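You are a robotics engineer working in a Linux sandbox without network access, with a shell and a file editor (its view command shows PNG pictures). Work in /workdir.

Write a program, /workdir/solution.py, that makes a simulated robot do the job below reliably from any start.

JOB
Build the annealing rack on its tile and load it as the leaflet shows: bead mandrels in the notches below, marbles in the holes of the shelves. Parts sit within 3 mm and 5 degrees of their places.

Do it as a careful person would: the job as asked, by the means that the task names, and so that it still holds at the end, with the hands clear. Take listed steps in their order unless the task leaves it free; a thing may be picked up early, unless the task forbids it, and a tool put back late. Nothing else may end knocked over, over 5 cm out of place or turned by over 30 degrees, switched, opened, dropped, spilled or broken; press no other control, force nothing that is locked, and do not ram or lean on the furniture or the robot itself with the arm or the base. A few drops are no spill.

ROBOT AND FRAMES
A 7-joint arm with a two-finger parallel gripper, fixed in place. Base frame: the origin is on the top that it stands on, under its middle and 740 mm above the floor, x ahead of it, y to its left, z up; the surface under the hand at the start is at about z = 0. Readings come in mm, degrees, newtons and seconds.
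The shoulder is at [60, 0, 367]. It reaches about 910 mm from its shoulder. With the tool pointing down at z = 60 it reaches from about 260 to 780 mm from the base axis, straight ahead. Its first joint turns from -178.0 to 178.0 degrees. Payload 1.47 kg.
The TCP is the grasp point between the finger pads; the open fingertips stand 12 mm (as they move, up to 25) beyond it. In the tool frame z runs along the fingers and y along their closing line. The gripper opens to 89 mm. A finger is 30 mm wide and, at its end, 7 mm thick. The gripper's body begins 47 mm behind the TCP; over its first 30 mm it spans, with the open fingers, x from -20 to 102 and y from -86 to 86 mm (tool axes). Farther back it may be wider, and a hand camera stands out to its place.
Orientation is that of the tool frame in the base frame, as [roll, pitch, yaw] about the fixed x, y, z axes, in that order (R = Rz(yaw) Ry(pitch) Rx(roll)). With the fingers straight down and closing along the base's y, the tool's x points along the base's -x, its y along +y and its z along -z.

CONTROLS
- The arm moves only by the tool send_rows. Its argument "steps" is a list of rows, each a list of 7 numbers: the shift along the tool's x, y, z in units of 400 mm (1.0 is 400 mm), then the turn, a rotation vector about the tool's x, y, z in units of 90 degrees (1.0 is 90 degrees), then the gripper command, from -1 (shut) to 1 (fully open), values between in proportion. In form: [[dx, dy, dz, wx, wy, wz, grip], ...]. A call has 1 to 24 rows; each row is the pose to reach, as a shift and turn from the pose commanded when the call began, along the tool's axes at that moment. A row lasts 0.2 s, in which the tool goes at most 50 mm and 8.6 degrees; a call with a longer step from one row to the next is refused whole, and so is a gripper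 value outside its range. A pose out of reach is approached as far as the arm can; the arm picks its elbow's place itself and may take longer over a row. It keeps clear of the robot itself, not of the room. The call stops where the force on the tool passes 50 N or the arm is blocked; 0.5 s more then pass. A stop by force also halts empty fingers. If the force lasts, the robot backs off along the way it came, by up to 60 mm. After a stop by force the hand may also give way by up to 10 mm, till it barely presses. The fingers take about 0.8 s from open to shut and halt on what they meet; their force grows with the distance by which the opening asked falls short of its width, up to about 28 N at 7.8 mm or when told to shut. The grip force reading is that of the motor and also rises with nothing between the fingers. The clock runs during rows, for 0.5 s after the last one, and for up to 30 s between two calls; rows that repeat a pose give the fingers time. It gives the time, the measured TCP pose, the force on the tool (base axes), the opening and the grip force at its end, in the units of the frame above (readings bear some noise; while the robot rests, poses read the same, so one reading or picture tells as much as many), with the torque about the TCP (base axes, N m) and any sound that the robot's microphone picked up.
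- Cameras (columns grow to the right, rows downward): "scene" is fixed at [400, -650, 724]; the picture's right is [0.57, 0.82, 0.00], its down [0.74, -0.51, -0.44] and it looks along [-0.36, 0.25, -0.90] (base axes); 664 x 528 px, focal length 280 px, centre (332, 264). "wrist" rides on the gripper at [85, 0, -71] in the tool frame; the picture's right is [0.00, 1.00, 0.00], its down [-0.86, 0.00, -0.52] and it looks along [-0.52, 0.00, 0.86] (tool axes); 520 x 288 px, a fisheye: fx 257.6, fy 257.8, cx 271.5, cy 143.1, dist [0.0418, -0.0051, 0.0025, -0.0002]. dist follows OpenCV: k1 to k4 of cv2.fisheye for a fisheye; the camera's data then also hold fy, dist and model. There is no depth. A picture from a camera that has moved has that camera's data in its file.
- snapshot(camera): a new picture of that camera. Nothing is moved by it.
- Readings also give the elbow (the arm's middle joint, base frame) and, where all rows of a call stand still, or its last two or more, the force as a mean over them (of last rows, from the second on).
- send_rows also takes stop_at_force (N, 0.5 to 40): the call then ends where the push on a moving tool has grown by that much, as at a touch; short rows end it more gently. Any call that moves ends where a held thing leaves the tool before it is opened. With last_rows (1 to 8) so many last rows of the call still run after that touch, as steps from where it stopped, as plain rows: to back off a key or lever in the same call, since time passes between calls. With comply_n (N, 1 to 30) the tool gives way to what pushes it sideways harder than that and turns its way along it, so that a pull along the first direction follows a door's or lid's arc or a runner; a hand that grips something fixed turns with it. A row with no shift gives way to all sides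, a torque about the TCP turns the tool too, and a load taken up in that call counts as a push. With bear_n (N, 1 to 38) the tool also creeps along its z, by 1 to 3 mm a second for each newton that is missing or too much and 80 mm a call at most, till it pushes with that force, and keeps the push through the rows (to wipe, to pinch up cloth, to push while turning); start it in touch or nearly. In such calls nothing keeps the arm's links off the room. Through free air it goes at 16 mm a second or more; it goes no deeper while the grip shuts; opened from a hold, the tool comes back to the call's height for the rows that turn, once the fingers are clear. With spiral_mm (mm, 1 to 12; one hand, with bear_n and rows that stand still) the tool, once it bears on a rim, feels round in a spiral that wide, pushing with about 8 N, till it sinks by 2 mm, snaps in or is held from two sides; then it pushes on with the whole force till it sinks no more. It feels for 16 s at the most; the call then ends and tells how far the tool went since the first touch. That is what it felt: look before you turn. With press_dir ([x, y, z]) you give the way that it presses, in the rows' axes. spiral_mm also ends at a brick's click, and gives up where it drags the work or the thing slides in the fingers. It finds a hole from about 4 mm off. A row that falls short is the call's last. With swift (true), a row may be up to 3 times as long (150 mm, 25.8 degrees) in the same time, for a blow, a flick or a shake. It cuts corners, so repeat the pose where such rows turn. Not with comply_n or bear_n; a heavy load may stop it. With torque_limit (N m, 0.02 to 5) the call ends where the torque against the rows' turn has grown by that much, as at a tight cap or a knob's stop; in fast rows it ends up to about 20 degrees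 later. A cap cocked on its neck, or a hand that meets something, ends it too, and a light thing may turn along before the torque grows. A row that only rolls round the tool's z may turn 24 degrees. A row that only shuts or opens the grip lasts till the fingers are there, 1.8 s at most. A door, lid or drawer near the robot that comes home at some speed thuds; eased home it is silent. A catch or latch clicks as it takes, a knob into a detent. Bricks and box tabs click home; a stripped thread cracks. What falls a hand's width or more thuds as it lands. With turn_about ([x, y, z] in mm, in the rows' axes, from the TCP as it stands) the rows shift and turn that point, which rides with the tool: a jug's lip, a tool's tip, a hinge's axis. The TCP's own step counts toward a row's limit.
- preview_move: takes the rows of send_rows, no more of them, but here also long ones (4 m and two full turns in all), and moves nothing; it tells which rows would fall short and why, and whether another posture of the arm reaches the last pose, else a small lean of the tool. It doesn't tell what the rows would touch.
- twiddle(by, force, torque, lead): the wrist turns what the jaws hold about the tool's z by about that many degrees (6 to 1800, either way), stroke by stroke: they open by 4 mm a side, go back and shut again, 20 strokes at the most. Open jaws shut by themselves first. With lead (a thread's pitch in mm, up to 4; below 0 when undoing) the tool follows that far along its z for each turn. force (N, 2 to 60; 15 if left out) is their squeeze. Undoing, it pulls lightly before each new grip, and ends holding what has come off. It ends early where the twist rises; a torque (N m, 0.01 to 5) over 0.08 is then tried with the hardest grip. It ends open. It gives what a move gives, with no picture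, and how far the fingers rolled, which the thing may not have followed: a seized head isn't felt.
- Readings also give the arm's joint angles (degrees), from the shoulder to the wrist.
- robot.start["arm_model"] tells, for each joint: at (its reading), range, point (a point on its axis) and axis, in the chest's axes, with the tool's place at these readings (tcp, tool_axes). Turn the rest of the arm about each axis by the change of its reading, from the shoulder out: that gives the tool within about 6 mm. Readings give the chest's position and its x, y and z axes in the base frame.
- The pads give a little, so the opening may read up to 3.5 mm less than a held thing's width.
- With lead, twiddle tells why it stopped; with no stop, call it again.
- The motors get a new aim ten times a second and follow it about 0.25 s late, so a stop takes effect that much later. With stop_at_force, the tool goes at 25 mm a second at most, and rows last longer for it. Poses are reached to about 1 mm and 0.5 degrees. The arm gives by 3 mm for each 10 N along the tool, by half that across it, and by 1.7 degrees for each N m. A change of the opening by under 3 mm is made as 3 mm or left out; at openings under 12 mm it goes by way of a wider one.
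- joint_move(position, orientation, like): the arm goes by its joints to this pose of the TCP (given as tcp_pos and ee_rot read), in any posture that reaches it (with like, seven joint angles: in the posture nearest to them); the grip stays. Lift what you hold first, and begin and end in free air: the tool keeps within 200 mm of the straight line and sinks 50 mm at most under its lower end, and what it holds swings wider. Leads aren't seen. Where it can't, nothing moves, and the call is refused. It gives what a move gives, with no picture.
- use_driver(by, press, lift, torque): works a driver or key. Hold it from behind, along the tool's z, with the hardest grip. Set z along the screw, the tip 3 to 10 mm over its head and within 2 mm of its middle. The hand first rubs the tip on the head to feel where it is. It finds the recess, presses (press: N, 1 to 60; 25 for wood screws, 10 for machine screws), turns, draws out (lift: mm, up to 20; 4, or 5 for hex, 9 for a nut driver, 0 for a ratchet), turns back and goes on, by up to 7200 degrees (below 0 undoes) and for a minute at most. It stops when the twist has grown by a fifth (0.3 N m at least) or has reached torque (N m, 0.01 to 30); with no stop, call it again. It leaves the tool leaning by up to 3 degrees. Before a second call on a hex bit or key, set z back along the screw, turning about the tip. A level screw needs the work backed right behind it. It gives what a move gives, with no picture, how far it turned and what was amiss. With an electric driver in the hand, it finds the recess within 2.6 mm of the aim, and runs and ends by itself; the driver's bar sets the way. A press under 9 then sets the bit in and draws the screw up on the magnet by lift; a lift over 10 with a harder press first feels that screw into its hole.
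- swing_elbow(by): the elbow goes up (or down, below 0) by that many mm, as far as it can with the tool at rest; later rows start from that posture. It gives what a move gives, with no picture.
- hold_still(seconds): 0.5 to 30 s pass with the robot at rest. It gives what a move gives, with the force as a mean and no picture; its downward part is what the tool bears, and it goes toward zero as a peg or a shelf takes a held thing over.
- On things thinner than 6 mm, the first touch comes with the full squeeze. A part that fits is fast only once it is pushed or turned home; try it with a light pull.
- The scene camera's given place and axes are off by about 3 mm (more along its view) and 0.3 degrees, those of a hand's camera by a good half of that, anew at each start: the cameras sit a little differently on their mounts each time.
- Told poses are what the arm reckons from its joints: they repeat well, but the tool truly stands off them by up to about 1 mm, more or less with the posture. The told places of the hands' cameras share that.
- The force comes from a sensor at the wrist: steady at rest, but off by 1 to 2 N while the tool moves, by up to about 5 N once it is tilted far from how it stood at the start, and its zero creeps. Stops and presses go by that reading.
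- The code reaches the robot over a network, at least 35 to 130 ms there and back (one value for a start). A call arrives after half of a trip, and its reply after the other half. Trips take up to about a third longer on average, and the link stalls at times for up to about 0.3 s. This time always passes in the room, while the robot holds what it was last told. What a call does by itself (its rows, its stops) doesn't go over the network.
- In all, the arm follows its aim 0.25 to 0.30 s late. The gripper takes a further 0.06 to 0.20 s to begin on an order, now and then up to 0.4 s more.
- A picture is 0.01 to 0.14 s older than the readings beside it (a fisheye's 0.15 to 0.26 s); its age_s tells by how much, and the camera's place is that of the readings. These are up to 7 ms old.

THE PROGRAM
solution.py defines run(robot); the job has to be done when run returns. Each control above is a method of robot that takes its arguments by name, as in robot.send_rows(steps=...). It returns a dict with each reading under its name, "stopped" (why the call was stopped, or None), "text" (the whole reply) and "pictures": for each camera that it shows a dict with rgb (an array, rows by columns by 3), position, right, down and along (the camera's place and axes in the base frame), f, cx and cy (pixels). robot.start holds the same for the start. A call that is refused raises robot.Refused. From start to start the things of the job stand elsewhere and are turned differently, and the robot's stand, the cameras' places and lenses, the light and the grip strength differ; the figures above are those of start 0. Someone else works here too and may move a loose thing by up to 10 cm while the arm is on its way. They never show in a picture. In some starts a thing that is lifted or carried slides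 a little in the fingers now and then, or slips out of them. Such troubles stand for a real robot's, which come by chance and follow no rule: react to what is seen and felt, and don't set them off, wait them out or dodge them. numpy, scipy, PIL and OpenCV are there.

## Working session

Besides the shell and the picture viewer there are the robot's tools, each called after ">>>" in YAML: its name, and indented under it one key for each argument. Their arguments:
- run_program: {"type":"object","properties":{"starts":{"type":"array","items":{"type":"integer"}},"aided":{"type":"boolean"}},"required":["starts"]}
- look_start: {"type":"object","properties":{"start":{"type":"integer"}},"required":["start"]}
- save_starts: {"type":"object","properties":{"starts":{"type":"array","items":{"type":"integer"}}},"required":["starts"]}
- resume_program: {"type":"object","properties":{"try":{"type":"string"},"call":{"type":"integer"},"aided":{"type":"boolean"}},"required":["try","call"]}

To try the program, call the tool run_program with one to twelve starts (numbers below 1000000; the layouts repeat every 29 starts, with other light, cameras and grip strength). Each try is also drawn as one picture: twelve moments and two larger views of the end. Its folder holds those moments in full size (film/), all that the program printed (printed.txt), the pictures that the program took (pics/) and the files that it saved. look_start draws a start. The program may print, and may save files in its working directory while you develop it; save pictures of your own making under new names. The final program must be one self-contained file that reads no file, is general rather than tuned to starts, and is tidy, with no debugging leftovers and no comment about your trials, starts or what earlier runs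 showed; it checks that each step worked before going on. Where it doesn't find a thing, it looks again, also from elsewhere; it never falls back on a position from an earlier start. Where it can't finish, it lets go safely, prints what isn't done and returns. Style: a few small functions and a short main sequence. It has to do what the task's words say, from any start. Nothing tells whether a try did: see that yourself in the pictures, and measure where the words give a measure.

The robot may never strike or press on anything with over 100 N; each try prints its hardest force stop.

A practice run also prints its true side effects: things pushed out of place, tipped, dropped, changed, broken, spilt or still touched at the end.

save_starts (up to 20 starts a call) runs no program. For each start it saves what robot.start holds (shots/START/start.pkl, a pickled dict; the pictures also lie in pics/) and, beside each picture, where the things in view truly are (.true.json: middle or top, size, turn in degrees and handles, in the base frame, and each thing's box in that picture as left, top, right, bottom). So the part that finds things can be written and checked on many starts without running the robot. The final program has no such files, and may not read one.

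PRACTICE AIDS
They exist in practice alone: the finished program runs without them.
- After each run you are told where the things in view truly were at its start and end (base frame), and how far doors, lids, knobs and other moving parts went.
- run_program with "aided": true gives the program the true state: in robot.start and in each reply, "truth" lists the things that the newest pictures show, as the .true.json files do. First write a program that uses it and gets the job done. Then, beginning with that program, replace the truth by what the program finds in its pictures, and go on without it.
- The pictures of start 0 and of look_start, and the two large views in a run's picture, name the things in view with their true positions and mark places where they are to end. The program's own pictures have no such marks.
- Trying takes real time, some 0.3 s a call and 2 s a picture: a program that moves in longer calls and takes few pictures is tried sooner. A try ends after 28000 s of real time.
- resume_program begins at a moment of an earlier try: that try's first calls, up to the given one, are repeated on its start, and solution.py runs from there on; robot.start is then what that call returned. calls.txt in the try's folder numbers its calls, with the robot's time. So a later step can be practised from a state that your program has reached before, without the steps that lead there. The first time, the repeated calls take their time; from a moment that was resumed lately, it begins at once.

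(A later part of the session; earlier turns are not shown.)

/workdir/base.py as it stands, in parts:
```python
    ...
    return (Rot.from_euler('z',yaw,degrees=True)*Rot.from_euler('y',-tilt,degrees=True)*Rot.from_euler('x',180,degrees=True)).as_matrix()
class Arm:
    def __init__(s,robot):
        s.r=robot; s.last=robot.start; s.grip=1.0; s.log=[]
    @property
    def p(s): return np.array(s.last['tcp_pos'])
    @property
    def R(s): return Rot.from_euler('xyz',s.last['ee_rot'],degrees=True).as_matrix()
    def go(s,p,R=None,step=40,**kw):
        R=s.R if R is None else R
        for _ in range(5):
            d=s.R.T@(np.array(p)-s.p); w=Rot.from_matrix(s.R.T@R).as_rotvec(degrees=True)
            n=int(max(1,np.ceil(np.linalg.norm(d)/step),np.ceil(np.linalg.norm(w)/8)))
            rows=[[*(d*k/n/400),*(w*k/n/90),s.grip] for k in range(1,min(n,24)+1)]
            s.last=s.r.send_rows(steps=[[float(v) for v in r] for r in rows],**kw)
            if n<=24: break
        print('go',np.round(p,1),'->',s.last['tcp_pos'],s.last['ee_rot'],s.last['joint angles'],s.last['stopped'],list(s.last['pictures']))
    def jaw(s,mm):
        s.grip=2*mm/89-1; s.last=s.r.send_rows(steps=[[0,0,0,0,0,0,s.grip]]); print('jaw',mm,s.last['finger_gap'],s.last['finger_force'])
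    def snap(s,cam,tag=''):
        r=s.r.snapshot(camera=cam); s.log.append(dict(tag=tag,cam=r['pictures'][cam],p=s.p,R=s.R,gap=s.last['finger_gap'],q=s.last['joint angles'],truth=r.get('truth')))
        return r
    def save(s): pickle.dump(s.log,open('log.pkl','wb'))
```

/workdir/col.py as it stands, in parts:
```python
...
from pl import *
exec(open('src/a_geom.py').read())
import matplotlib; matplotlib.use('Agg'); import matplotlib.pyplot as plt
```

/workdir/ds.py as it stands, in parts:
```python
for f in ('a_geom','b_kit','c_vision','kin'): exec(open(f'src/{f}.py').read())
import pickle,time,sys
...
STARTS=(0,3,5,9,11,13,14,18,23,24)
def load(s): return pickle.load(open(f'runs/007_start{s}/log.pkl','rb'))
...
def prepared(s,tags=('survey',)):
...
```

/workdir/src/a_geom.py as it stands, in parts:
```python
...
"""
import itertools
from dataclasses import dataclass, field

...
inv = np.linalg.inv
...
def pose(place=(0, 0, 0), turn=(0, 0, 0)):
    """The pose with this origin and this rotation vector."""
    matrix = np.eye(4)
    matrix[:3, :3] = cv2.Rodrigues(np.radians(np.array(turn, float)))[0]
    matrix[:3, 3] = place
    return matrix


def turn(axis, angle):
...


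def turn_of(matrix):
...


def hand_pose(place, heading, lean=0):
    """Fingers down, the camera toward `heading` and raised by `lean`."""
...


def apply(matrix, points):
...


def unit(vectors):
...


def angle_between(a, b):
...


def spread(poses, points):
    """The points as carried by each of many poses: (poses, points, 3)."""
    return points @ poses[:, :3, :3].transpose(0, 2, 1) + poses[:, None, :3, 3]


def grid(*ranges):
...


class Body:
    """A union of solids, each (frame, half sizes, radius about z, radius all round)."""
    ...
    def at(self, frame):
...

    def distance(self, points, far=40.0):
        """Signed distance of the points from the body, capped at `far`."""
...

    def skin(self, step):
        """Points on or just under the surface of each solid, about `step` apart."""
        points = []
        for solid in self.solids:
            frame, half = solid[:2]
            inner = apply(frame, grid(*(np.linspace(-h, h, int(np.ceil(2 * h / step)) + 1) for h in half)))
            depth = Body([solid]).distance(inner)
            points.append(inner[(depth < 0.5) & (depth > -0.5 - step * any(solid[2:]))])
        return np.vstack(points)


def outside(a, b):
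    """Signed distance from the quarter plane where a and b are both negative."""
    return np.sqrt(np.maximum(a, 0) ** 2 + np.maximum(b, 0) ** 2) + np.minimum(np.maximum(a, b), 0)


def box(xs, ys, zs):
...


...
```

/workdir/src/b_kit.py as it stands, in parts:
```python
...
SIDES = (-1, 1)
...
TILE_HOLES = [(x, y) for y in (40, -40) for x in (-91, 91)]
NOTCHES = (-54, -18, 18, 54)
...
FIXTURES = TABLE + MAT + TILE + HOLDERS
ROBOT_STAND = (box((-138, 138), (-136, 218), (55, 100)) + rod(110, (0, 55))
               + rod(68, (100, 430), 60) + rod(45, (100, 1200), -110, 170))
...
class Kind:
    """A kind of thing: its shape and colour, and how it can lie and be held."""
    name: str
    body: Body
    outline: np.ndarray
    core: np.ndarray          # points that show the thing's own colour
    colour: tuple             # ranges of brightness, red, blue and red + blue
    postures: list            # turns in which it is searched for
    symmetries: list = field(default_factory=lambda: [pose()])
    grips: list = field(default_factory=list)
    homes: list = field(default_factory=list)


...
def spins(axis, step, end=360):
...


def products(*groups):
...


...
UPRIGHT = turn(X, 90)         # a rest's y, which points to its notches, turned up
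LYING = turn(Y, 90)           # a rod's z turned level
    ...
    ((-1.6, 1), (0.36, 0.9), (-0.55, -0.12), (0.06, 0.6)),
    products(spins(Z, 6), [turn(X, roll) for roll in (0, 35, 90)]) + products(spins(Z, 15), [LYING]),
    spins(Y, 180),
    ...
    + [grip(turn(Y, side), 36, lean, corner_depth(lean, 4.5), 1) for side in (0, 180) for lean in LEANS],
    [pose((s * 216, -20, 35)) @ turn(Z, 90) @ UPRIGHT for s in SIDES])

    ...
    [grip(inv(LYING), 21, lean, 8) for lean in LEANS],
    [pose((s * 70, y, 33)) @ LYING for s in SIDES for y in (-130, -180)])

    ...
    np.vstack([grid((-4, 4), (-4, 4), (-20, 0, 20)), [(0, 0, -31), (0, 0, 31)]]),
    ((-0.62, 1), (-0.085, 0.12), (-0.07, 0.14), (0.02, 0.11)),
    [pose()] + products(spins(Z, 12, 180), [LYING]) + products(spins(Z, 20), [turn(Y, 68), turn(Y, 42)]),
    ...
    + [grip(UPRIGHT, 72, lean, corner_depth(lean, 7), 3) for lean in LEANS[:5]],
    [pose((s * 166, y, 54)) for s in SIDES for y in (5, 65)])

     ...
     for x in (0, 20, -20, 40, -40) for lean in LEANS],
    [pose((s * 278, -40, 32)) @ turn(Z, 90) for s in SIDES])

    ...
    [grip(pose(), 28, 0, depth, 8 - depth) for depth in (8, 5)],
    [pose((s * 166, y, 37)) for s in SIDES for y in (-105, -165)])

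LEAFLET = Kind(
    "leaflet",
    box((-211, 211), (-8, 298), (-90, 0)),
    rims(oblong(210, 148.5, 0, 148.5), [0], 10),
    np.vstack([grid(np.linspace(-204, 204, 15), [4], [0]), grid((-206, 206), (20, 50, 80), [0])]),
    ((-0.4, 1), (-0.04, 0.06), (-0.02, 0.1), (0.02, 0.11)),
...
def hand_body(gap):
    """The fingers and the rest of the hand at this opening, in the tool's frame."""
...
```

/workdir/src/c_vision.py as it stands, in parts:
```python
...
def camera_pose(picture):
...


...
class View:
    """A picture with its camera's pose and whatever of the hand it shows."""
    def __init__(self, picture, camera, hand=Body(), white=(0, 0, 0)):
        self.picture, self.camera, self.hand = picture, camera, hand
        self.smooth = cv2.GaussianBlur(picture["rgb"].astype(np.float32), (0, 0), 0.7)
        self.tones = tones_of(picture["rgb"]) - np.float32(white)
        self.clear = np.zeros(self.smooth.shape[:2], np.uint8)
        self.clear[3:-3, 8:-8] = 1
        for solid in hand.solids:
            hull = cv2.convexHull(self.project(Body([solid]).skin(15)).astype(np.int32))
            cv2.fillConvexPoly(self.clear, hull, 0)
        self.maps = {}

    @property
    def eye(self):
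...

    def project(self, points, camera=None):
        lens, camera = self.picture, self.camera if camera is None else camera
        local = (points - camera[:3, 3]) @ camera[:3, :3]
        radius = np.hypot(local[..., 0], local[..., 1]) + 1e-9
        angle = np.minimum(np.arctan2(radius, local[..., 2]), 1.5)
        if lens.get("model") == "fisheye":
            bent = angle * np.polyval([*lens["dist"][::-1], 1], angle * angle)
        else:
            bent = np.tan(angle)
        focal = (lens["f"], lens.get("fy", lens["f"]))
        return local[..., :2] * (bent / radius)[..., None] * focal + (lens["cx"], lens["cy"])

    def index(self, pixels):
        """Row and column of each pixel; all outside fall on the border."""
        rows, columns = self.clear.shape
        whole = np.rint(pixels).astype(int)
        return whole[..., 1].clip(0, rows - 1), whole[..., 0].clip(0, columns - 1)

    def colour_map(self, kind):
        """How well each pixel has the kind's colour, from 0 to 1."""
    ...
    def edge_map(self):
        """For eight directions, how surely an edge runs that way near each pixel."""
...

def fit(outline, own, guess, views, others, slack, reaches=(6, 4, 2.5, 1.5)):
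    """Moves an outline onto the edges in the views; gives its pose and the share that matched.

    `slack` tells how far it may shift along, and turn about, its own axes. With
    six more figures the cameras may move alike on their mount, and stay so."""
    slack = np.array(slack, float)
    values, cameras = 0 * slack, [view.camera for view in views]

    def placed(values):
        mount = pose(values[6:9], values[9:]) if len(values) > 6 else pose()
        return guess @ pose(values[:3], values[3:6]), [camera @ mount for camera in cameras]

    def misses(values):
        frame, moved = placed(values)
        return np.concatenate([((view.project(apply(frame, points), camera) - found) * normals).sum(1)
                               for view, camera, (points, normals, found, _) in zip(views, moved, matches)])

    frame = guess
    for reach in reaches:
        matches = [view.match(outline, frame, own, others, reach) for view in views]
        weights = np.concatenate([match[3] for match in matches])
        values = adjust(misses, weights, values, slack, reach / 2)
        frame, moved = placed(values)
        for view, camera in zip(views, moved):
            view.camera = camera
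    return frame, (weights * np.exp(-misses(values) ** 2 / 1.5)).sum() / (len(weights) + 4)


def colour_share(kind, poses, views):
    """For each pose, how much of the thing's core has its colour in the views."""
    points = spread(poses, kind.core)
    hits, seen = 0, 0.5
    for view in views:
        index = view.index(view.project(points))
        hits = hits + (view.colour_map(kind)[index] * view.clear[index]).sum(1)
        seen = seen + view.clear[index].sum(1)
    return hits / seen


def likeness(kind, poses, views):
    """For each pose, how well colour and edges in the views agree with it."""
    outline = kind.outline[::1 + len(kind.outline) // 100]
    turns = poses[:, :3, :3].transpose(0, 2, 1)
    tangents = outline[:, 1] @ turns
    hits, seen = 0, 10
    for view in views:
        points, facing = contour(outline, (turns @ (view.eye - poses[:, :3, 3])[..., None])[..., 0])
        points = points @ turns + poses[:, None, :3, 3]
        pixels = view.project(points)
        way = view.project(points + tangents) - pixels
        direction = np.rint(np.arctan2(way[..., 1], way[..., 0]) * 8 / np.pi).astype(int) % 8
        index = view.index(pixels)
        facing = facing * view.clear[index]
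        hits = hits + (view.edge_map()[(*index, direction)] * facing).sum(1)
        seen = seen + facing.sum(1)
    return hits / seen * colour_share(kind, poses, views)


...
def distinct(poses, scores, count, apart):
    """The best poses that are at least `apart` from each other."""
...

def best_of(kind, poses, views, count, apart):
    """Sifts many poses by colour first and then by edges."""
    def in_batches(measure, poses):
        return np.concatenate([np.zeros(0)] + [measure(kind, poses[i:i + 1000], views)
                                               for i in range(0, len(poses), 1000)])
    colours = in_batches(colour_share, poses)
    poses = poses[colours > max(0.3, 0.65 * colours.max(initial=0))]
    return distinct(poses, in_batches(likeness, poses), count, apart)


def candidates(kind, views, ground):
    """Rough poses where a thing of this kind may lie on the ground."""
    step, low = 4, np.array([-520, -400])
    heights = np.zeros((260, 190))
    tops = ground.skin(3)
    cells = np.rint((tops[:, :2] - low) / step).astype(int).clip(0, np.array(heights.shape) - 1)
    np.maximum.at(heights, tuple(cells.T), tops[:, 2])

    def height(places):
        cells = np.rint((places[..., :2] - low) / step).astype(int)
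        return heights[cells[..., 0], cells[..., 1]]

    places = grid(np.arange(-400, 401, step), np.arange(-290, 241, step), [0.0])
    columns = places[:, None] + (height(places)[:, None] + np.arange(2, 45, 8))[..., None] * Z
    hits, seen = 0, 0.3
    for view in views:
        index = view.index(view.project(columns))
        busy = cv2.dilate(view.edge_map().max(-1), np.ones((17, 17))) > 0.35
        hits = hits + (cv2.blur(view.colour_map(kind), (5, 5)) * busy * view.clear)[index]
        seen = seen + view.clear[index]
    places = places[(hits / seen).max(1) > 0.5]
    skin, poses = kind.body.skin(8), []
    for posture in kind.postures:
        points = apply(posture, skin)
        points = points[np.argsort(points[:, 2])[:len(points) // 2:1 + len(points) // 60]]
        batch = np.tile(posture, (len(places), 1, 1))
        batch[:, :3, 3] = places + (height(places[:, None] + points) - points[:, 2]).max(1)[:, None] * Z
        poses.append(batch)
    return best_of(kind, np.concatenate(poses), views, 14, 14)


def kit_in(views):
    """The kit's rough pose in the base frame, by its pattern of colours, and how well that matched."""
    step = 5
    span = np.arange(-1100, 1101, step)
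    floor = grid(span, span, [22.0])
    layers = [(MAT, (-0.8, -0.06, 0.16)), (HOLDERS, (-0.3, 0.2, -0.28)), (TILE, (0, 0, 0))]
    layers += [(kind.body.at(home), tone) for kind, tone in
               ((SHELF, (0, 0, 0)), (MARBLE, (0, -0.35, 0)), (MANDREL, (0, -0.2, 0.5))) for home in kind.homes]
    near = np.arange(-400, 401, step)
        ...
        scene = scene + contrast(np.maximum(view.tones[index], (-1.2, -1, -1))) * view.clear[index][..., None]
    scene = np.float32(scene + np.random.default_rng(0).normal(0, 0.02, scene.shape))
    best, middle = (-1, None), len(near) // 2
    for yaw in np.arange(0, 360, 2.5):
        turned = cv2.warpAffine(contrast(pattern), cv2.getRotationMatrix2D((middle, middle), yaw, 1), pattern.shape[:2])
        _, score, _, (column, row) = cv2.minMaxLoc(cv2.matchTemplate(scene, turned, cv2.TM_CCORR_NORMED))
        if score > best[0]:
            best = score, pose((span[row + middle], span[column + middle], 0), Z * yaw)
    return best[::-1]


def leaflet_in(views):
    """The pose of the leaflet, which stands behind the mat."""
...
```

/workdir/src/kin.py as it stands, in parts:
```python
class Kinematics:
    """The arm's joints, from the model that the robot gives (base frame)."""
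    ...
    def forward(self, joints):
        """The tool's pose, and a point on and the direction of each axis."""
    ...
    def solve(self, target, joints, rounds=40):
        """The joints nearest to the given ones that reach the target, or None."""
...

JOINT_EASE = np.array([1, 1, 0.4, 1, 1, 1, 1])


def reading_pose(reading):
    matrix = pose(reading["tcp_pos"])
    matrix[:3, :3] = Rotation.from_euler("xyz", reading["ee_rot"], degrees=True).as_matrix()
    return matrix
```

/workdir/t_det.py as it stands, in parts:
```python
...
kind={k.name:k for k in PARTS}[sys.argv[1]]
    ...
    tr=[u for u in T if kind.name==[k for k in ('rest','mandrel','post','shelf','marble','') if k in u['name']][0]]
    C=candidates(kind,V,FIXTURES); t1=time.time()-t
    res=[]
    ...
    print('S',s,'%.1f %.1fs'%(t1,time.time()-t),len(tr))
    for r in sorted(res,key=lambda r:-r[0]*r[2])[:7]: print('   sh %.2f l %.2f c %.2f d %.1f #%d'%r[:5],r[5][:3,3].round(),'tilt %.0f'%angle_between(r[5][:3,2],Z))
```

```bash
cd /workdir && python - <<'E'
c=open('src/c_vision.py').read()
c=c.replace('''def likeness(kind, poses, views):
    """For each pose, how well colour and edges in the views agree with it."""
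    outline = kind.outline[::1 + len(kind.outline) // 100]
''','''def edge_share(kind, poses, views, samples):
    """For each pose, how much of the thing's outline lies on edges in the views."""
    outline = np.random.default_rng(0).permutation(kind.outline)[:samples]
''').replace('''    hits, seen = 0, 10
    for view in views:
        points, facing = contour''','''    hits, seen = 0, samples / 10
    for view in views:
        points, facing = contour''').replace('''    return hits / seen * colour_share(kind, poses, views)
''','''    return hits / seen


def likeness(kind, poses, views, samples=100):
    return edge_share(kind, poses, views, samples) * colour_share(kind, poses, views)
''')
old=c[c.index('def best_of'):c.index('def kit_in')]
new='''def best_of(kind, poses, views, count, apart):
    """Sifts many poses by colour first and then, ever more closely, by edges."""
    def in_batches(measure, *options):
        return np.concatenate([np.zeros(0)] + [measure(kind, poses[i:i + 1000], views, *options)
                                               for i in range(0, len(poses), 1000)])

    colours = in_batches(colour_share)
    poses = poses[colours > max(0.3, 0.55 * colours.max(initial=0))]
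    poses = poses[np.argsort(-in_batches(edge_share, 24))[:3000]]
    return distinct(poses, in_batches(likeness), count, apart)


def candidates(kind, views, ground, walls):
    """Rough poses in which a thing of this kind may lie on the ground, clear of the walls."""
    step, low = 4, np.array([-520, -400])
    heights = np.zeros((260, 190))
    tops = ground.skin(3)
    cells = np.rint((tops[:, :2] - low) / step).astype(int).clip(0, np.array(heights.shape) - 1)
    np.maximum.at(heights, tuple(cells.T), tops[:, 2])

    def height(places):
        cells = np.rint((places[..., :2] - low) / step).astype(int)
        return heights[cells[..., 0], cells[..., 1]]

    places = grid(np.arange(-420, 421, 5), np.arange(-280, 261, 5), [0.0])
    places = places[walls.distance(places + 20 * Z) > 8]
    columns = places[:, None] + (height(places)[:, None] + np.arange(2, 45, 8))[..., None] * Z
    hits, seen = 0, 0.3
    for view in views:
        index = view.index(view.project(columns))
        busy = cv2.dilate(view.edge_map().max(-1), np.ones((17, 17))) > 0.35
        hits = hits + (cv2.blur(view.colour_map(kind), (5, 5)) * busy * view.clear)[index]
        seen = seen + view.clear[index]
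    places = places[(hits / seen).max(1) > 0.45]
    skin, poses = kind.body.skin(8), []
    for posture in kind.postures:
        points = apply(posture, skin)
        points = points[np.argsort(points[:, 2])[:len(points) // 2:1 + len(points) // 60]]
        batch = np.tile(posture, (len(places), 1, 1))
        batch[:, :3, 3] = places + (height(places[:, None] + points) - points[:, 2]).max(1)[:, None] * Z
        poses.append(batch)
    return best_of(kind, np.concatenate(poses), views, 20, 14)


'''
c=c.replace(old,new)
open('src/c_vision.py','w').write(c)
b=open('src/b_kit.py').read()
b=b.replace("products(spins(Z, 6), [turn(X, roll) for roll in (0, 35, 90)])","products(spins(Z, 6), [turn(X, roll) for roll in (0, 45, 90, -45)])").replace("box((-211, 211), (-8, 298), (-90, 0))","box((-211, 211), (-8, 298), (-150, 0))")
open('src/b_kit.py','w').write(b)
t=open('t_det.py').read()
t=t.replace("C=candidates(kind,V,FIXTURES)","W=LEAFLET.body.at(leaflet_in(V)[0])+ROBOT_STAND.at(inv(load(s)[0]['K'])); t=time.time(); C=candidates(kind,V,FIXTURES,W)")
t=t.replace("""    for r in sorted(res,key=lambda r:-r[0]*r[2])[:7]: print('   sh %.2f l %.2f c %.2f d %.1f #%d'%r[:5],r[5][:3,3].round(),'tilt %.0f'%angle_between(r[5][:3,2],Z))""",
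"""    acc=[]
    for r in sorted(res,key=lambda r:-r[0]*r[2]):
        if all(np.linalg.norm(r[5][:3,3]-a[5][:3,3])>18 for a in acc): acc.append(r)
    for r in acc[:len(tr)+1]: print('   sh %.2f l %.2f c %.2f d %.1f #%d'%r[:5],r[5][:3,3].round(),'tilt %.0f'%angle_between(r[5][:3,2],Z))""")
open('t_det.py','w').write(t)
E
export OMP_NUM_THREADS=1 OPENBLAS_NUM_THREADS=1; (python t_det.py post 0 3 5 9 11 > a.txt &  python t_det.py post 13 14 18 23 24 > b.txt; wait); cat a.txt b.txt
```

```text
S 0 15.0 17.6s 4
   sh 0.71 l 0.68 c 0.99 d 1.0 #0 [-33. 136.  12.] tilt 91
   sh 0.78 l 0.61 c 0.88 d 0.6 #2 [-166.   65.   54.] tilt 2
   sh 0.70 l 0.71 c 0.97 d 1.4 #1 [ 25. 137.  17.] tilt 77
   sh 0.49 l 0.43 c 0.97 d 39.1 #1 [ 32. 165.  41.] tilt 32
   sh 0.66 l 0.44 c 0.69 d 2.9 #3 [205. 125.   8.] tilt 89
S 3 15.7 18.4s 4
   sh 0.79 l 0.63 c 0.90 d 1.1 #2 [-205.   80.   50.] tilt 2
   sh 0.78 l 0.61 c 0.88 d 0.7 #1 [211.  84.  50.] tilt 1
   sh 0.76 l 0.48 c 0.70 d 0.5 #0 [53. 95. 50.] tilt 1
   sh 0.53 l 0.50 c 0.96 d 104.8 #2 [-151.  170.   45.] tilt 33
   sh 0.64 l 0.55 c 0.75 d 1.5 #3 [167. -23.  29.] tilt 98
S 5 15.8 18.2s 4
   sh 0.74 l 0.61 c 0.94 d 0.6 #3 [ 226. -209.   50.] tilt 1
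   sh 0.57 l 0.42 c 0.92 d 279.1 #1 [-320.  257.   17.] tilt 65
   sh 0.70 l 0.57 c 0.76 d 1.7 #1 [-65. 146.  12.] tilt 92
   sh 0.70 l 0.55 c 0.74 d 1.8 #0 [ 39. 149.  13.] tilt 91
   sh 0.49 l 0.39 c 0.97 d 213.4 #1 [-266.  214.   22.] tilt 65
S 9 14.6 16.9s 4
   sh 0.72 l 0.64 c 0.98 d 0.8 #1 [161. 136.  20.] tilt 65
   sh 0.74 l 0.61 c 0.92 d 1.2 #2 [-222. -190.   51.] tilt 3
   sh 0.69 l 0.57 c 0.79 d 0.6 #0 [-154.  -42.   50.] tilt 0
   sh 0.57 l 0.39 c 0.94 d 175.7 #1 [295. 248.  25.] tilt 71
   sh 0.72 l 0.46 c 0.66 d 0.4 #3 [139.  43.  50.] tilt 1
S 11 13.4 15.7s 4
   sh 0.71 l 0.68 c 0.99 d 1.1 #3 [100. 136.  12.] tilt 91
   sh 0.71 l 0.58 c 0.91 d 0.9 #2 [-216.  -47.   52.] tilt 1
   sh 0.65 l 0.45 c 0.95 d 286.8 #3 [356. 263.   7.] tilt 92
   sh 0.63 l 0.46 c 0.93 d 255.7 #3 [328. 249.  31.] tilt 39
   sh 0.63 l 0.43 c 0.92 d 272.4 #3 [346. 252.  25.] tilt 36
S 13 15.1 17.6s 4
   sh 0.71 l 0.66 c 0.99 d 1.8 #0 [ 87. 144.  13.] tilt 91
   sh 0.53 l 0.54 c 0.96 d 1.1 #3 [253. 146.  10.] tilt 91
   sh 0.54 l 0.41 c 0.93 d 115.4 #3 [304. 247.  32.] tilt 40
   sh 0.61 l 0.48 c 0.78 d 0.4 #1 [149. 112.  36.] tilt 2
   sh 0.69 l 0.43 c 0.63 d 0.6 #2 [-79. -92.  50.] tilt 0
S 14 14.6 17.1s 4
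   sh 0.76 l 0.64 c 0.98 d 1.1 #1 [-129.  180.   11.] tilt 90
   sh 0.68 l 0.58 c 0.97 d 0.4 #3 [186. 135.  11.] tilt 92
   sh 0.61 l 0.45 c 0.92 d 129.5 #3 [175. 264.  19.] tilt 69
   sh 0.63 l 0.53 c 0.88 d 5.5 #2 [-252. -193.   52.] tilt 12
   sh 0.75 l 0.54 c 0.72 d 1.5 #0 [-215. -146.   50.] tilt 2
S 18 15.0 17.4s 4
   sh 0.78 l 0.72 c 0.99 d 1.3 #3 [ 27. 136.  12.] tilt 90
   sh 0.73 l 0.66 c 0.99 d 2.0 #2 [-117.   41.   37.] tilt 61
   sh 0.66 l 0.46 c 0.91 d 193.2 #3 [170. 265.  21.] tilt 37
   sh 0.73 l 0.52 c 0.74 d 0.6 #1 [175. -36.  50.] tilt 1
   sh 0.62 l 0.58 c 0.82 d 0.5 #0 [-136.  -21.   50.] tilt 0
S 23 15.7 18.0s 4
   sh 0.75 l 0.73 c 0.99 d 1.0 #3 [-18. 146.  11.] tilt 91
   sh 0.76 l 0.66 c 0.95 d 0.9 #1 [251.  92.  50.] tilt 1
   sh 0.74 l 0.62 c 0.95 d 1.0 #2 [-112.   99.   49.] tilt 1
   sh 0.61 l 0.55 c 0.96 d 1.7 #0 [-209. -239.   35.] tilt 3
   sh 0.55 l 0.51 c 0.99 d 118.6 #2 [-209.  163.   35.] tilt 25
S 24 14.7 17.0s 4
   sh 0.80 l 0.69 c 0.95 d 0.5 #3 [ 258. -193.   50.] tilt 1
   sh 0.72 l 0.63 c 0.93 d 2.5 #0 [-207.   10.   49.] tilt 38
   sh 0.68 l 0.65 c 0.97 d 0.5 #2 [-140.  151.   11.] tilt 92
   sh 0.69 l 0.44 c 0.86 d 364.8 #1 [328. 260.  31.] tilt 42
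   sh 0.61 l 0.45 c 0.81 d 86.8 #2 [-129.  237.    4.] tilt 65
```

```bash
cd /workdir && python - <<'E'
c=open('src/c_vision.py').read()
c=c.replace('''        for solid in hand.solids:
            hull = cv2.convexHull(self.project(Body([solid]).skin(15)).astype(np.int32))
            cv2.fillConvexPoly(self.clear, hull, 0)
        self.maps = {}
''','''        self.maps = {}
        self.mask(hand)
''')
c=c.replace('''    def project(self, points, camera=None):
        lens, camera = self.picture, self.camera if camera is None else camera
        local = (points - camera[:3, 3]) @ camera[:3, :3]
        radius = np.hypot(local[..., 0], local[..., 1]) + 1e-9
        angle = np.minimum(np.arctan2(radius, local[..., 2]), 1.5)
        if lens.get("model") == "fisheye":
            bent = angle * np.polyval([*lens["dist"][::-1], 1], angle * angle)
        else:
            bent = np.tan(angle)
        focal = (lens["f"], lens.get("fy", lens["f"]))
        return local[..., :2] * (bent / radius)[..., None] * focal + (lens["cx"], lens["cy"])
''','''    def bend(self, angle):
        """How far from the picture's centre a ray at this angle lands, in focal lengths."""
        if self.picture.get("model") == "fisheye":
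            return angle * np.polyval([*self.picture["dist"][::-1], 1], angle * angle)
        return np.tan(angle)

    def project(self, points, camera=None):
        camera = self.camera if camera is None else camera
        local = (points - camera[:3, 3]) @ camera[:3, :3]
        radius = np.hypot(local[..., 0], local[..., 1]) + 1e-9
        bent = self.bend(np.minimum(np.arctan2(radius, local[..., 2]), 1.5))
        return local[..., :2] * (bent / radius)[..., None] * self.focal + self.centre

    def mask(self, body):
        """Leaves out the pixels that look at the body."""
        rows, columns = self.clear.shape
        flat = (grid(np.arange(rows), np.arange(columns))[:, ::-1] - self.centre) / self.focal
        angles = np.linspace(0, 1.5, 100)
        angle = np.interp(np.linalg.norm(flat, axis=1), self.bend(angles), angles)
        rays = self.camera[:3, :3] @ np.vstack([unit(flat).T * np.sin(angle), np.cos(angle)])
        for frame, half, _, _ in body.solids:
            eye, ways = apply(inv(frame), self.eye)[:, None], frame[:3, :3].T @ rays + 1e-9
            ends = (-half[:, None] - eye) / ways, (half[:, None] - eye) / ways
            enter, leave = np.minimum(*ends).max(0), np.maximum(*ends).min(0)
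            self.clear[((leave > enter) & (enter > 0)).reshape(rows, columns)] = 0
''')
c=c.replace('''        self.picture, self.camera, self.hand = picture, camera, hand
''','''        self.picture, self.camera, self.hand = picture, camera, hand
        self.focal, self.centre = (picture["f"], picture.get("fy", picture["f"])), (picture["cx"], picture["cy"])
''')
c=c.replace('''        rows, columns = self.clear.shape
        pixels = self.project(points)
        return ((pixels > (8, 3)).all(1) & (pixels < (columns - 9, rows - 4)).all(1)
                & (own''','''        return ((self.clear[self.index(self.project(points))] > 0)
                & (own''')
open('src/c_vision.py','w').write(c)
E
cat > t_col.py <<'E'
exec(open('ds.py').read())
for s in STARTS:
    V,T=prepared(s)
    for u in T:
        if 'post' in u['name'] and (u['tilt']<3 or s==5):
            P=pose(u['at']) if u['tilt']<3 else pose(u['at'])@UPRIGHT; o=[]
            for v in V:
                i=v.index(v.project(apply(P,POST.core))); m=v.clear[i]>0
                if m.sum()>6:
                    t=v.tones[i][m]; o.append('%.1f(%d,%d,%d,%d)'%(v.colour_map(POST)[i][m].mean(),*(100*np.median(t,0)),100*np.median(t[:,1]+t[:,2])))
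            if colour_share(POST,P[None],V)[0]<.85: print(s,u['at'].round(),*o)
E
python t_col.py
```

```text
3 [53. 94. 50.] 0.7(-42,4,-1,4) 0.5(-44,1,0,2) 0.9(-35,0,4,3) 0.8(-31,0,2,3)
3 [-204.   80.   50.] 1.0(-19,-2,6,4) 0.7(-29,0,2,3)
5 [ 39. 148.  11.] 1.0(1,-3,8,4) 1.0(-6,-2,7,4) 0.3(5,-9,16,6)
5 [-65. 145.  11.] 1.0(8,-4,9,4) 1.0(1,-3,8,4) 0.4(5,-9,15,5)
5 [135.  47.  50.] 0.9(-15,2,1,4) 0.5(-36,1,0,1) 0.7(-21,-2,8,5)
9 [-154.  -42.   50.] 0.9(-40,0,4,3) 0.8(-41,5,0,4) 0.6(-51,7,0,5) 0.9(-25,0,3,3)
9 [139.  43.  50.] 0.8(-20,2,1,4) 0.2(-66,4,-2,2) 0.6(-54,1,1,4) 0.8(-26,-2,7,5)
11 [-170.  -21.   50.] 0.9(-41,6,-2,4) 0.8(-39,2,1,5) 0.8(-41,3,2,5) 0.8(-41,2,2,5)
11 [138.  -6.  50.] 0.9(-36,7,-3,4) 0.9(-30,4,0,4) 0.8(-44,6,-2,3) 0.7(-36,2,2,5)
13 [150. 112.  36.] 0.8(-33,-1,3,4) 0.9(-27,-3,8,4)
13 [-79. -93.  50.] 1.0(-20,0,5,4) 1.0(-27,0,5,5) 0.5(-58,4,0,4) 0.4(-57,3,-2,1) 0.3(-42,3,-3,0) 0.6(-37,1,1,3)
14 [-214. -147.   50.] 0.7(-39,0,3,3) 1.0(10,-4,9,4) 0.5(-49,1,0,2)
14 [-247. -191.   50.] 0.9(-26,0,4,4) 0.9(-2,-3,8,4) 0.4(-64,1,2,3)
18 [-136.  -21.   50.] 1.0(-11,0,2,4) 0.9(-34,3,0,5) 0.6(-51,6,-1,4) 0.9(-31,1,1,3)
18 [174. -36.  50.] 0.9(-32,2,4,5) 0.7(-49,3,0,4) 0.6(-44,1,3,5)
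24 [140. -52.  50.] 0.6(-50,4,1,5) 0.5(-46,1,1,2) 0.7(-42,4,0,4)
```

```bash
cd /workdir && python - <<'E'
b=open('src/b_kit.py').read()
b=b.replace("((-0.62, 1), (-0.085, 0.12), (-0.07, 0.14), (0.02, 0.11))","((-0.68, 1), (-0.13, 0.12), (-0.07, 0.2), (0.008, 0.1))")
open('src/b_kit.py','w').write(b)
t=open('t_det.py').read()
t=t.replace("t=time.time(); C=candidates","t=time.time(); [(v.mask(W)) for v in V]; C=candidates")
open('t_det.py','w').write(t)
E
export OMP_NUM_THREADS=1 OPENBLAS_NUM_THREADS=1; (python t_det.py post 0 3 5 9 11 > a.txt &  python t_det.py post 13 14 18 23 24 > b.txt; wait); cat a.txt b.txt
```

```text
S 0 17.5 20.1s 4
   sh 0.80 l 0.71 c 0.98 d 1.6 #1 [ 25. 137.  17.] tilt 77
   sh 0.81 l 0.64 c 0.95 d 0.7 #2 [-166.   65.   55.] tilt 2
   sh 0.67 l 0.70 c 0.98 d 0.3 #0 [-33. 136.  11.] tilt 91
   sh 0.66 l 0.54 c 0.80 d 2.9 #3 [205. 125.   8.] tilt 88
   sh 0.48 l 0.51 c 0.98 d 21.7 #1 [ 36. 133.  35.] tilt 44
S 3 18.4 20.8s 4
   sh 0.82 l 0.67 c 0.95 d 1.1 #2 [-205.   80.   50.] tilt 2
   sh 0.77 l 0.64 c 0.94 d 0.7 #1 [211.  84.  50.] tilt 1
   sh 0.78 l 0.67 c 0.89 d 1.6 #3 [167. -23.  29.] tilt 83
   sh 0.77 l 0.61 c 0.87 d 0.5 #0 [53. 95. 50.] tilt 1
   sh 0.42 l 0.38 c 0.90 d 204.7 #1 [412.  72.  17.] tilt 39
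S 5 17.8 20.5s 4
   sh 0.74 l 0.63 c 0.96 d 0.6 #3 [ 226. -209.   50.] tilt 1
   sh 0.73 l 0.65 c 0.91 d 2.2 #0 [ 39. 150.  13.] tilt 89
   sh 0.72 l 0.69 c 0.92 d 2.3 #1 [-65. 146.  13.] tilt 90
   sh 0.74 l 0.58 c 0.80 d 0.3 #2 [135.  47.  50.] tilt 1
   sh 0.39 l 0.39 c 0.96 d 25.5 #0 [ 24. 147.  31.] tilt 52
S 9 17.4 19.9s 4
   sh 0.72 l 0.63 c 0.98 d 2.3 #1 [160. 136.  22.] tilt 63
   sh 0.74 l 0.62 c 0.95 d 1.1 #2 [-222. -190.   51.] tilt 2
   sh 0.80 l 0.62 c 0.84 d 0.6 #0 [-154.  -42.   49.] tilt 0
   sh 0.75 l 0.54 c 0.77 d 0.4 #3 [139.  43.  50.] tilt 1
   sh 0.45 l 0.57 c 0.98 d 20.0 #1 [151. 132.  37.] tilt 42
S 11 16.3 18.9s 4
   sh 0.77 l 0.64 c 0.99 d 2.3 #3 [100. 137.  13.] tilt 89
   sh 0.71 l 0.60 c 0.94 d 0.9 #2 [-216.  -47.   52.] tilt 1
   sh 0.75 l 0.62 c 0.87 d 1.1 #0 [-170.  -20.   50.] tilt 0
   sh 0.75 l 0.59 c 0.86 d 0.2 #1 [138.  -6.  50.] tilt 1
   sh 0.36 l 0.42 c 0.99 d 20.7 #3 [107. 137.  30.] tilt 47
S 13 17.8 20.8s 4
   sh 0.74 l 0.70 c 0.99 d 1.8 #0 [ 87. 145.  13.] tilt 90
   sh 0.75 l 0.52 c 0.77 d 0.5 #2 [-79. -92.  50.] tilt 1
   sh 0.56 l 0.57 c 0.96 d 1.3 #3 [253. 146.  10.] tilt 91
   sh 0.61 l 0.51 c 0.87 d 0.1 #1 [150. 112.  36.] tilt 2
   sh 0.36 l 0.37 c 0.93 d 31.8 #0 [ 75. 169.  28.] tilt 45
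S 14 16.2 18.8s 4
   sh 0.75 l 0.66 c 0.99 d 1.5 #1 [-129.  180.   11.] tilt 90
   sh 0.80 l 0.60 c 0.85 d 1.4 #0 [-215. -146.   50.] tilt 2
   sh 0.73 l 0.56 c 0.87 d 0.7 #2 [-248. -190.   50.] tilt 1
   sh 0.65 l 0.59 c 0.93 d 1.1 #3 [186. 135.  10.] tilt 92
   sh 0.49 l 0.45 c 0.96 d 23.9 #1 [-106.  178.   18.] tilt 69
S 18 16.2 19.3s 4
   sh 0.83 l 0.76 c 0.99 d 1.5 #3 [ 27. 137.  12.] tilt 89
   sh 0.78 l 0.66 c 0.99 d 2.0 #2 [-117.   41.   37.] tilt 61
   sh 0.80 l 0.63 c 0.90 d 0.6 #0 [-136.  -21.   50.] tilt 0
   sh 0.78 l 0.57 c 0.83 d 0.7 #1 [175. -36.  50.] tilt 1
   sh 0.49 l 0.43 c 0.88 d 23.1 #3 [ 45. 138.  -4.] tilt 85
S 23 17.9 20.8s 4
   sh 0.75 l 0.73 c 0.99 d 0.9 #3 [-18. 146.  11.] tilt 91
   sh 0.74 l 0.63 c 0.99 d 1.0 #2 [-112.   99.   49.] tilt 1
   sh 0.76 l 0.65 c 0.97 d 1.0 #1 [251.  92.  50.] tilt 1
   sh 0.68 l 0.56 c 0.98 d 0.6 #0 [-210. -238.   36.] tilt 1
   sh 0.44 l 0.44 c 0.98 d 27.3 #0 [-233. -250.   32.] tilt 37
S 24 18.8 21.5s 4
   sh 0.80 l 0.71 c 0.98 d 0.5 #3 [ 258. -193.   50.] tilt 1
   sh 0.78 l 0.63 c 0.94 d 2.5 #0 [-207.   10.   49.] tilt 38
   sh 0.78 l 0.62 c 0.83 d 0.8 #1 [140. -52.  51.] tilt 0
   sh 0.65 l 0.67 c 0.99 d 0.7 #2 [-140.  151.   10.] tilt 91
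   sh 0.48 l 0.50 c 0.90 d 17.4 #0 [-208.    7.   30.] tilt 54
```

```bash
cd /workdir && export OMP_NUM_THREADS=1 OPENBLAS_NUM_THREADS=1; (python t_det.py rest 3 5 9 11 13 24 > a.txt &  (for k in marble mandrel shelf; do python t_det.py $k 5 13; done) > b.txt; wait); cat a.txt b.txt
```

```text
S 3 3.2 6.7s 2
   sh 0.73 l 0.68 c 0.99 d 0.6 #1 [120.  12.  28.] tilt 34
   sh 0.71 l 0.62 c 0.92 d 1.0 #0 [-217.  -20.   35.] tilt 88
   sh 0.51 l 0.43 c 0.81 d 20.3 #1 [119.  -8.  30.] tilt 35
S 5 3.8 7.4s 2
   sh 0.84 l 0.67 c 0.98 d 1.5 #1 [ 128. -247.    7.] tilt 2
   sh 0.64 l 0.61 c 0.92 d 1.0 #0 [-217.  -20.   35.] tilt 88
   sh 0.56 l 0.46 c 0.83 d 33.6 #1 [  95. -248.    9.] tilt 10
S 9 3.4 7.3s 2
   sh 0.77 l 0.66 c 0.94 d 0.7 #1 [ 294. -164.   32.] tilt 90
   sh 0.74 l 0.59 c 0.94 d 0.5 #0 [-196.   40.   32.] tilt 91
   sh 0.58 l 0.62 c 0.97 d 63.7 #1 [ 270. -162.   91.] tilt 92
S 11 2.4 5.9s 2
   sh 0.67 l 0.68 c 0.98 d 0.4 #0 [ -73. -218.   32.] tilt 89
   sh 0.66 l 0.60 c 0.92 d 1.0 #1 [217. -20.  35.] tilt 93
   sh 0.51 l 0.57 c 0.81 d 34.0 #0 [-105. -225.   24.] tilt 80
S 13 3.0 6.3s 2
   sh 0.72 l 0.61 c 0.98 d 1.5 #0 [-258. -194.   32.] tilt 92
   sh 0.64 l 0.61 c 0.96 d 0.5 #1 [216. -20.  35.] tilt 92
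   sh 0.47 l 0.42 c 0.72 d 35.9 #1 [217. -56.  35.] tilt 87
S 24 2.9 6.3s 2
   sh 0.76 l 0.68 c 0.96 d 0.8 #1 [217. -20.  36.] tilt 92
   sh 0.78 l 0.61 c 0.93 d 0.5 #0 [-205. -173.   32.] tilt 89
   sh 0.57 l 0.48 c 0.78 d 35.6 #1 [216. -56.  35.] tilt 88
S 5 1.6 2.3s 4
   sh 0.76 l 0.64 c 0.98 d 0.7 #1 [ 167. -165.   38.] tilt 25
   sh 0.76 l 0.65 c 0.97 d 1.0 #3 [ 166. -105.   38.] tilt 33
   sh 0.70 l 0.62 c 0.97 d 1.2 #2 [-166. -105.   38.] tilt 4
   sh 0.66 l 0.64 c 0.98 d 0.8 #0 [-166. -165.   37.] tilt 11
S 13 1.3 2.0s 4
   sh 0.66 l 0.59 c 0.98 d 1.4 #2 [-166. -104.   38.] tilt 26
   sh 0.68 l 0.57 c 0.93 d 0.7 #1 [ 167. -165.   37.] tilt 7
   sh 0.65 l 0.59 c 0.95 d 1.1 #3 [ 166. -104.   37.] tilt 24
   sh 0.62 l 0.62 c 0.95 d 1.5 #0 [-167. -165.   37.] tilt 5
S 5 1.4 2.3s 4
   sh 0.78 l 0.67 c 0.98 d 1.6 #1 [  70. -180.   34.] tilt 90
   sh 0.76 l 0.67 c 0.98 d 1.9 #0 [ -70. -180.   35.] tilt 88
   sh 0.67 l 0.54 c 0.87 d 1.1 #3 [  70. -130.   34.] tilt 90
   sh 0.69 l 0.49 c 0.81 d 1.0 #2 [ -70. -130.   34.] tilt 90
S 13 1.8 2.7s 4
   sh 0.68 l 0.63 c 0.98 d 1.9 #0 [ -70. -180.   35.] tilt 91
   sh 0.68 l 0.63 c 0.98 d 1.9 #1 [  70. -180.   35.] tilt 89
   sh 0.62 l 0.51 c 0.80 d 0.8 #3 [  70. -130.   34.] tilt 89
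   sh 0.62 l 0.46 c 0.78 d 0.9 #2 [ -70. -130.   34.] tilt 95
S 5 3.7 7.2s 2
   sh 0.81 l 0.69 c 0.93 d 0.4 #1 [278. -40.  32.] tilt 1
   sh 0.80 l 0.67 c 0.93 d 0.5 #0 [-278.  -40.   32.] tilt 1
   sh 0.58 l 0.39 c 0.77 d 278.1 #0 [ -0. -41.  24.] tilt 1
S 13 4.9 8.8s 2
   sh 0.77 l 0.69 c 0.93 d 0.4 #1 [278. -40.  32.] tilt 1
   sh 0.76 l 0.64 c 0.93 d 1.1 #0 [-278.  -40.   33.] tilt 1
   sh 0.55 l 0.57 c 0.99 d 278.3 #1 [  0. -41.  24.] tilt 1
```

```bash
cd /workdir
python - <<'E'
g=open('src/a_geom.py').read()
old=g[g.index('    def skin(self, step):'):g.index('def outside(a, b):')]
new='''    def skin(self, step):
        """Points on the surface of each solid, about `step` apart."""
        points = [np.zeros((0, 3))]
        for frame, half, corner, ball in self.solids:
            shell = grid(*(np.linspace(-h, h, int(np.ceil(2 * h / step)) + 1) for h in half))
            shell = shell[(np.abs(shell) > half - 1e-6).any(1)]
            if corner:
                shell[:, :2] *= corner / np.maximum(np.linalg.norm(shell[:, :2], axis=1, keepdims=True), corner)
            points.append(apply(frame, unit(shell) * ball if ball else shell))
        return np.vstack(points)


'''
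g=g.replace(old,new)
g=g.replace('''def spread(poses, points):''','''def raised(frame, height):
    return pose(Z * height) @ frame


def swung(frame, axis, onto):
    """The frame, turned about its origin by the least turn that takes `axis` onto `onto`."""
    result = frame.copy()
    result[:3, :3] = turn(unit(np.cross(axis, onto)), angle_between(axis, onto))[:3, :3] @ frame[:3, :3]
    return result


def spread(poses, points):''')
g=g.replace("import itertools\n","import functools\nimport itertools\n")
open('src/a_geom.py','w').write(g)

c=open('src/c_vision.py').read()
c=c.replace('''def fit(outline, own, guess, views, others, slack, reaches=(6, 4, 2.5, 1.5)):''','''def fit(outline, own, guess, views, others, slack, about=None, reaches=(6, 4, 2.5, 1.5)):''')
c=c.replace('''    `slack` tells how far it may shift along, and turn about, its own axes. With
    six more figures the cameras may move alike on their mount, and stay so."""
    slack = np.array(slack, float)
''','''    `slack` tells how far it may shift along, and turn about, the axes of the
    frame `about` (its own if left out). With six more figures the cameras may
    move alike on their mount, and stay so."""
    slack, about = np.array(slack, float), guess if about is None else about
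''')
c=c.replace('''        return guess @ pose(values[:3], values[3:6]), [camera @ mount for camera in cameras]''','''        return about @ pose(values[:3], values[3:6]) @ inv(about) @ guess, [camera @ mount for camera in cameras]''')
c=c.replace("step, low = 4, np.array([-520, -400])\n    heights = np.zeros((260, 190))","step, low = 4, np.array([-640, -440])\n    heights = np.zeros((320, 220))").replace("np.arange(-420, 421, 5), np.arange(-280, 261, 5)","np.arange(-500, 501, 5), np.arange(-285, 301, 5)")
c=c.replace("    return best[::-1]\n","    return best[1]\n")
open('src/c_vision.py','w').write(c)

b=open('src/b_kit.py').read()
b=b.replace('''    homes: list = field(default_factory=list)
''','''    homes: list = field(default_factory=list)     # its places in the holders
    goals: list = field(default_factory=list)     # its places in the rack
    sink: float = 0                               # how deep it goes into such a place
    stands: list = field(default_factory=list)    # turns in which it can be set down, the handiest first
''')
b=b.replace('''    [pose((s * 216, -20, 35)) @ turn(Z, 90) @ UPRIGHT for s in SIDES])''','''    [pose((s * 216, -20, 35)) @ turn(Z, 90) @ UPRIGHT for s in SIDES],
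    [pose((0, y, 40)) @ UPRIGHT for y in (40, -40)], 8,
    [products(spins(Z, 45, 180), [UPRIGHT]), products(spins(Z, 30), [LYING])])''')
b=b.replace('''    [pose((s * 70, y, 33)) @ LYING for s in SIDES for y in (-130, -180)])''','''    [pose((s * 70, y, 33)) @ LYING for s in SIDES for y in (-130, -180)],
    [pose((x, 0, 48)) @ turn(Z, 90) @ LYING for x in NOTCHES], 12,
    [products(spins(Z, 45, 180), [LYING])])''')
b=b.replace('''    [pose((s * 166, y, 54)) for s in SIDES for y in (5, 65)])''','''    [pose((s * 166, y, 54)) for s in SIDES for y in (5, 65)],
    [pose((x, y, 56)) for x, y in TILE_HOLES], 10,
    [[pose()]])''')
b=b.replace('''    [pose((s * 278, -40, 32)) @ turn(Z, 90) for s in SIDES])''','''    [pose((s * 278, -40, 32)) @ turn(Z, 90) for s in SIDES],
    [pose((0, y, 88)) for y in (40, -40)], 10,
    [spins(Z, 90, 180)])''')
b=b.replace('''    [pose((s * 166, y, 37)) for s in SIDES for y in (-105, -165)])''','''    [pose((s * 166, y, 37)) for s in SIDES for y in (-105, -165)],
    [pose((s * 36, y, 106)) for y in (40, -40) for s in SIDES], 2)''')
b=b.rstrip()+'''


@functools.cache
def hand_skin(gap):
    fingers, rest = hand_body(gap)
    return fingers.skin(5), rest.skin(12)
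'''
open('src/b_kit.py','w').write(b)

k=open('src/kin.py').read()
k=k.replace("\n\nJOINT_EASE = np.array([1, 1, 0.4, 1, 1, 1, 1])\n","")
rp=k[k.index('def reading_pose'):]
k=k[:k.index('def reading_pose')].rstrip()
open('src/d_arm.py','w').write('''

# ---------------------------------------------------------------- the arm

OPEN = 89
JOINT_EASE = np.array([1, 1, 0.4, 1, 1, 1, 1])


class Trouble(Exception):
    """A step that did not work."""


'''+rp.rstrip()+'\n\n\n'+k.strip()+'''


class Arm:
    """The robot, moved and read in the kit's frame."""

    def __init__(self, robot):
        self.robot, self.reading = robot, robot.start
        self.kinematics = Kinematics(robot.start)
        self.aim, self.opening = reading_pose(robot.start), OPEN
        self.kit, self.mount, self.white = pose(), pose(), np.zeros(3)

    @property
    def hand(self):
        return inv(self.kit) @ reading_pose(self.reading)

    @property
    def gap(self):
        return self.reading["finger_gap"]

    def row(self, shift=0 * X, twist=0 * X):
        return [*map(float, shift / 400), *map(float, twist / 90), 2 * float(self.opening) / OPEN - 1]

    def jaws(self, opening):
        self.opening = min(opening, OPEN)
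        self.reading = self.robot.send_rows(steps=[self.row()])

    def move(self, target, step=35, **options):
        """Goes straight to the target; tells whether nothing stopped it."""
        change = inv(self.aim) @ self.kit @ target
        shift, twist = change[:3, 3], turn_of(change)
        count = int(np.clip(np.ceil(max(np.linalg.norm(shift) / step, np.linalg.norm(twist) / 6)), 1, 24))
        rows = [self.row(shift * k / count, twist * k / count) for k in range(1, count + 1)]
        self.reading = self.robot.send_rows(steps=rows, **options)
        share = 1.0
        if self.reading["stopped"]:
            share = np.clip(apply(inv(self.aim), self.reading["tcp_pos"]) @ shift / (shift @ shift + 1e-6), 0, 1)
        self.aim = self.aim @ pose(shift * share, twist * share)
        return not self.reading["stopped"]

    def posture(self, hand, world):
        """Joints that reach this pose with the forearm clear of the world, or None."""
        joints = self.kinematics.posture(self.kit @ hand)
        if joints is None or world.distance(self.forearm(joints), 99).min() < 65:
            return None
        return joints

    def forearm(self, joints):
        points = apply(inv(self.kit), self.kinematics.forward(joints)[1])
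        return np.linspace(points[3], points[5], 8)

    def clear_way(self, first, last, load, world):
        """Whether hand, load and forearm keep well off the world from one posture to another."""
        postures = np.linspace(first, last, 6 + int(np.abs(last - first).max() / 4))
        hands = inv(self.kit) @ np.array([self.kinematics.forward(joints)[0] for joints in postures])
        points = spread(hands, np.vstack([sum(hand_body(self.gap), load).skin(16)]))
        places = hands[:, :3, 3]
        strays = places - np.linspace(places[0], places[-1], len(places))
        return (points[..., 2].min() > 95 and places[:, 2].min() > places[[0, -1], 2].min() - 40
                and np.linalg.norm(strays, axis=1).max() < 180 and world.distance(points).min() > 22
                and world.distance([self.forearm(joints) for joints in postures], 99).min() > 65)

    def route(self, target, load, world):
        """The lowest pair of poses over the hand and the target with a clear way between, or None."""
        for lift in (0, 20, 40, 65, 90, 120, 160, 220, 300):
            level = min(self.hand[2, 3], target[2, 3]) + lift
            start, end = (raised(hand, max(0, level - hand[2, 3])) for hand in (self.hand, target))
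            first = self.kinematics.solve(self.kit @ start, self.reading["joint angles"])
            last = self.kinematics.posture(self.kit @ end)
            if first is not None and last is not None and self.clear_way(first, last, load, world):
                return start, end, last
        return None

    def travel(self, target, world, load=Body(), detour=True):
        """Goes up, across and down to the target, by way of the mat's middle if need be."""
        route = self.route(target, load, world)
        if route is None and detour:
            heading = np.degrees(np.arctan2(*-inv(self.kit)[1::-1, 3]))
            self.travel(hand_pose((0, -60, 260), heading), world, load, False)
            route = self.route(target, load, world)
        if route is None:
            raise Trouble("there is no clear way")
        start, end, joints = route
        if start[2, 3] > self.hand[2, 3] + 1 and not self.move(start):
            raise Trouble("stopped on the way up")
        self.aim = self.kit @ end
        angles = Rotation.from_matrix(self.aim[:3, :3]).as_euler("xyz", degrees=True)
        try:
            self.reading = self.robot.joint_move(
                position=self.aim[:3, 3].tolist(), orientation=angles.tolist(), like=joints.tolist())
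        except self.robot.Refused as refusal:
            self.aim = reading_pose(self.reading)
            raise Trouble(str(refusal)) from refusal
        if self.reading["stopped"]:
            self.aim = reading_pose(self.reading)
            raise Trouble("stopped on the way")
        if end[2, 3] > target[2, 3] + 1 and not self.move(target, 15, stop_at_force=8):
            raise Trouble("stopped on the way down")

    def shoot(self, camera="wrist"):
        """A picture at rest, with the hand's pose in the base frame and its opening."""
        self.reading = self.robot.hold_still(seconds=0.5)
        picture = self.robot.snapshot(camera=camera)["pictures"][camera]
        return picture, reading_pose(self.reading), self.gap

    def view(self, shot):
        picture, hand, gap = shot
        camera = inv(self.kit) @ camera_pose(picture) @ self.mount
        return View(picture, camera, sum(hand_body(gap), Body()).at(inv(self.kit) @ hand), self.white)
''')
E
rm src/kin.py; sed -i "s/('a_geom','b_kit','c_vision','kin')/('a_geom','b_kit','c_vision','d_arm')/" ds.py t_kit.py; python - <<'E'
import pickle
d=pickle.load(open('/workdir/shots/11/start.pkl','rb')); print(d['arm_model'])
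E
```

```text
{'at': [-58.42, -13.77, 33.15, 129.95, 8.5, 61.94, 149.89], 'range': [[-175.0, 175.0], [-116.0, 118.0], [-175.0, 175.0], [-3.0, 181.0], [-175.0, 175.0], [-95.0, 178.0], [-175.0, 175.0]], 'point': [[60.0, 0.0, 0.0], [60.0, 0.0, 0.0], [23.5, 59.4, 284.6], [70.3, 38.1, 295.1], [368.8, -121.4, 201.4], [368.8, -121.4, 201.4], [434.5, -159.4, 104.4]], 'axis': [[0.0, 0.0, 1.0], [0.8519, 0.5237, 0.0], [-0.1247, 0.2028, 0.9713], [0.4352, 0.8909, -0.1302], [0.7636, -0.4418, -0.4709], [0.5009, 0.8655, 0.0003], [-0.0004, 0.0005, -1.0]], 'slides': [False, False, False, False, False, False, False], 'tcp': [434.5, -159.3, -45.4], 'tool_axes': [[-1.0, -0.0009, 0.0004], [-0.0009, 1.0, 0.0005], [-0.0004, 0.0005, -1.0]]}
```

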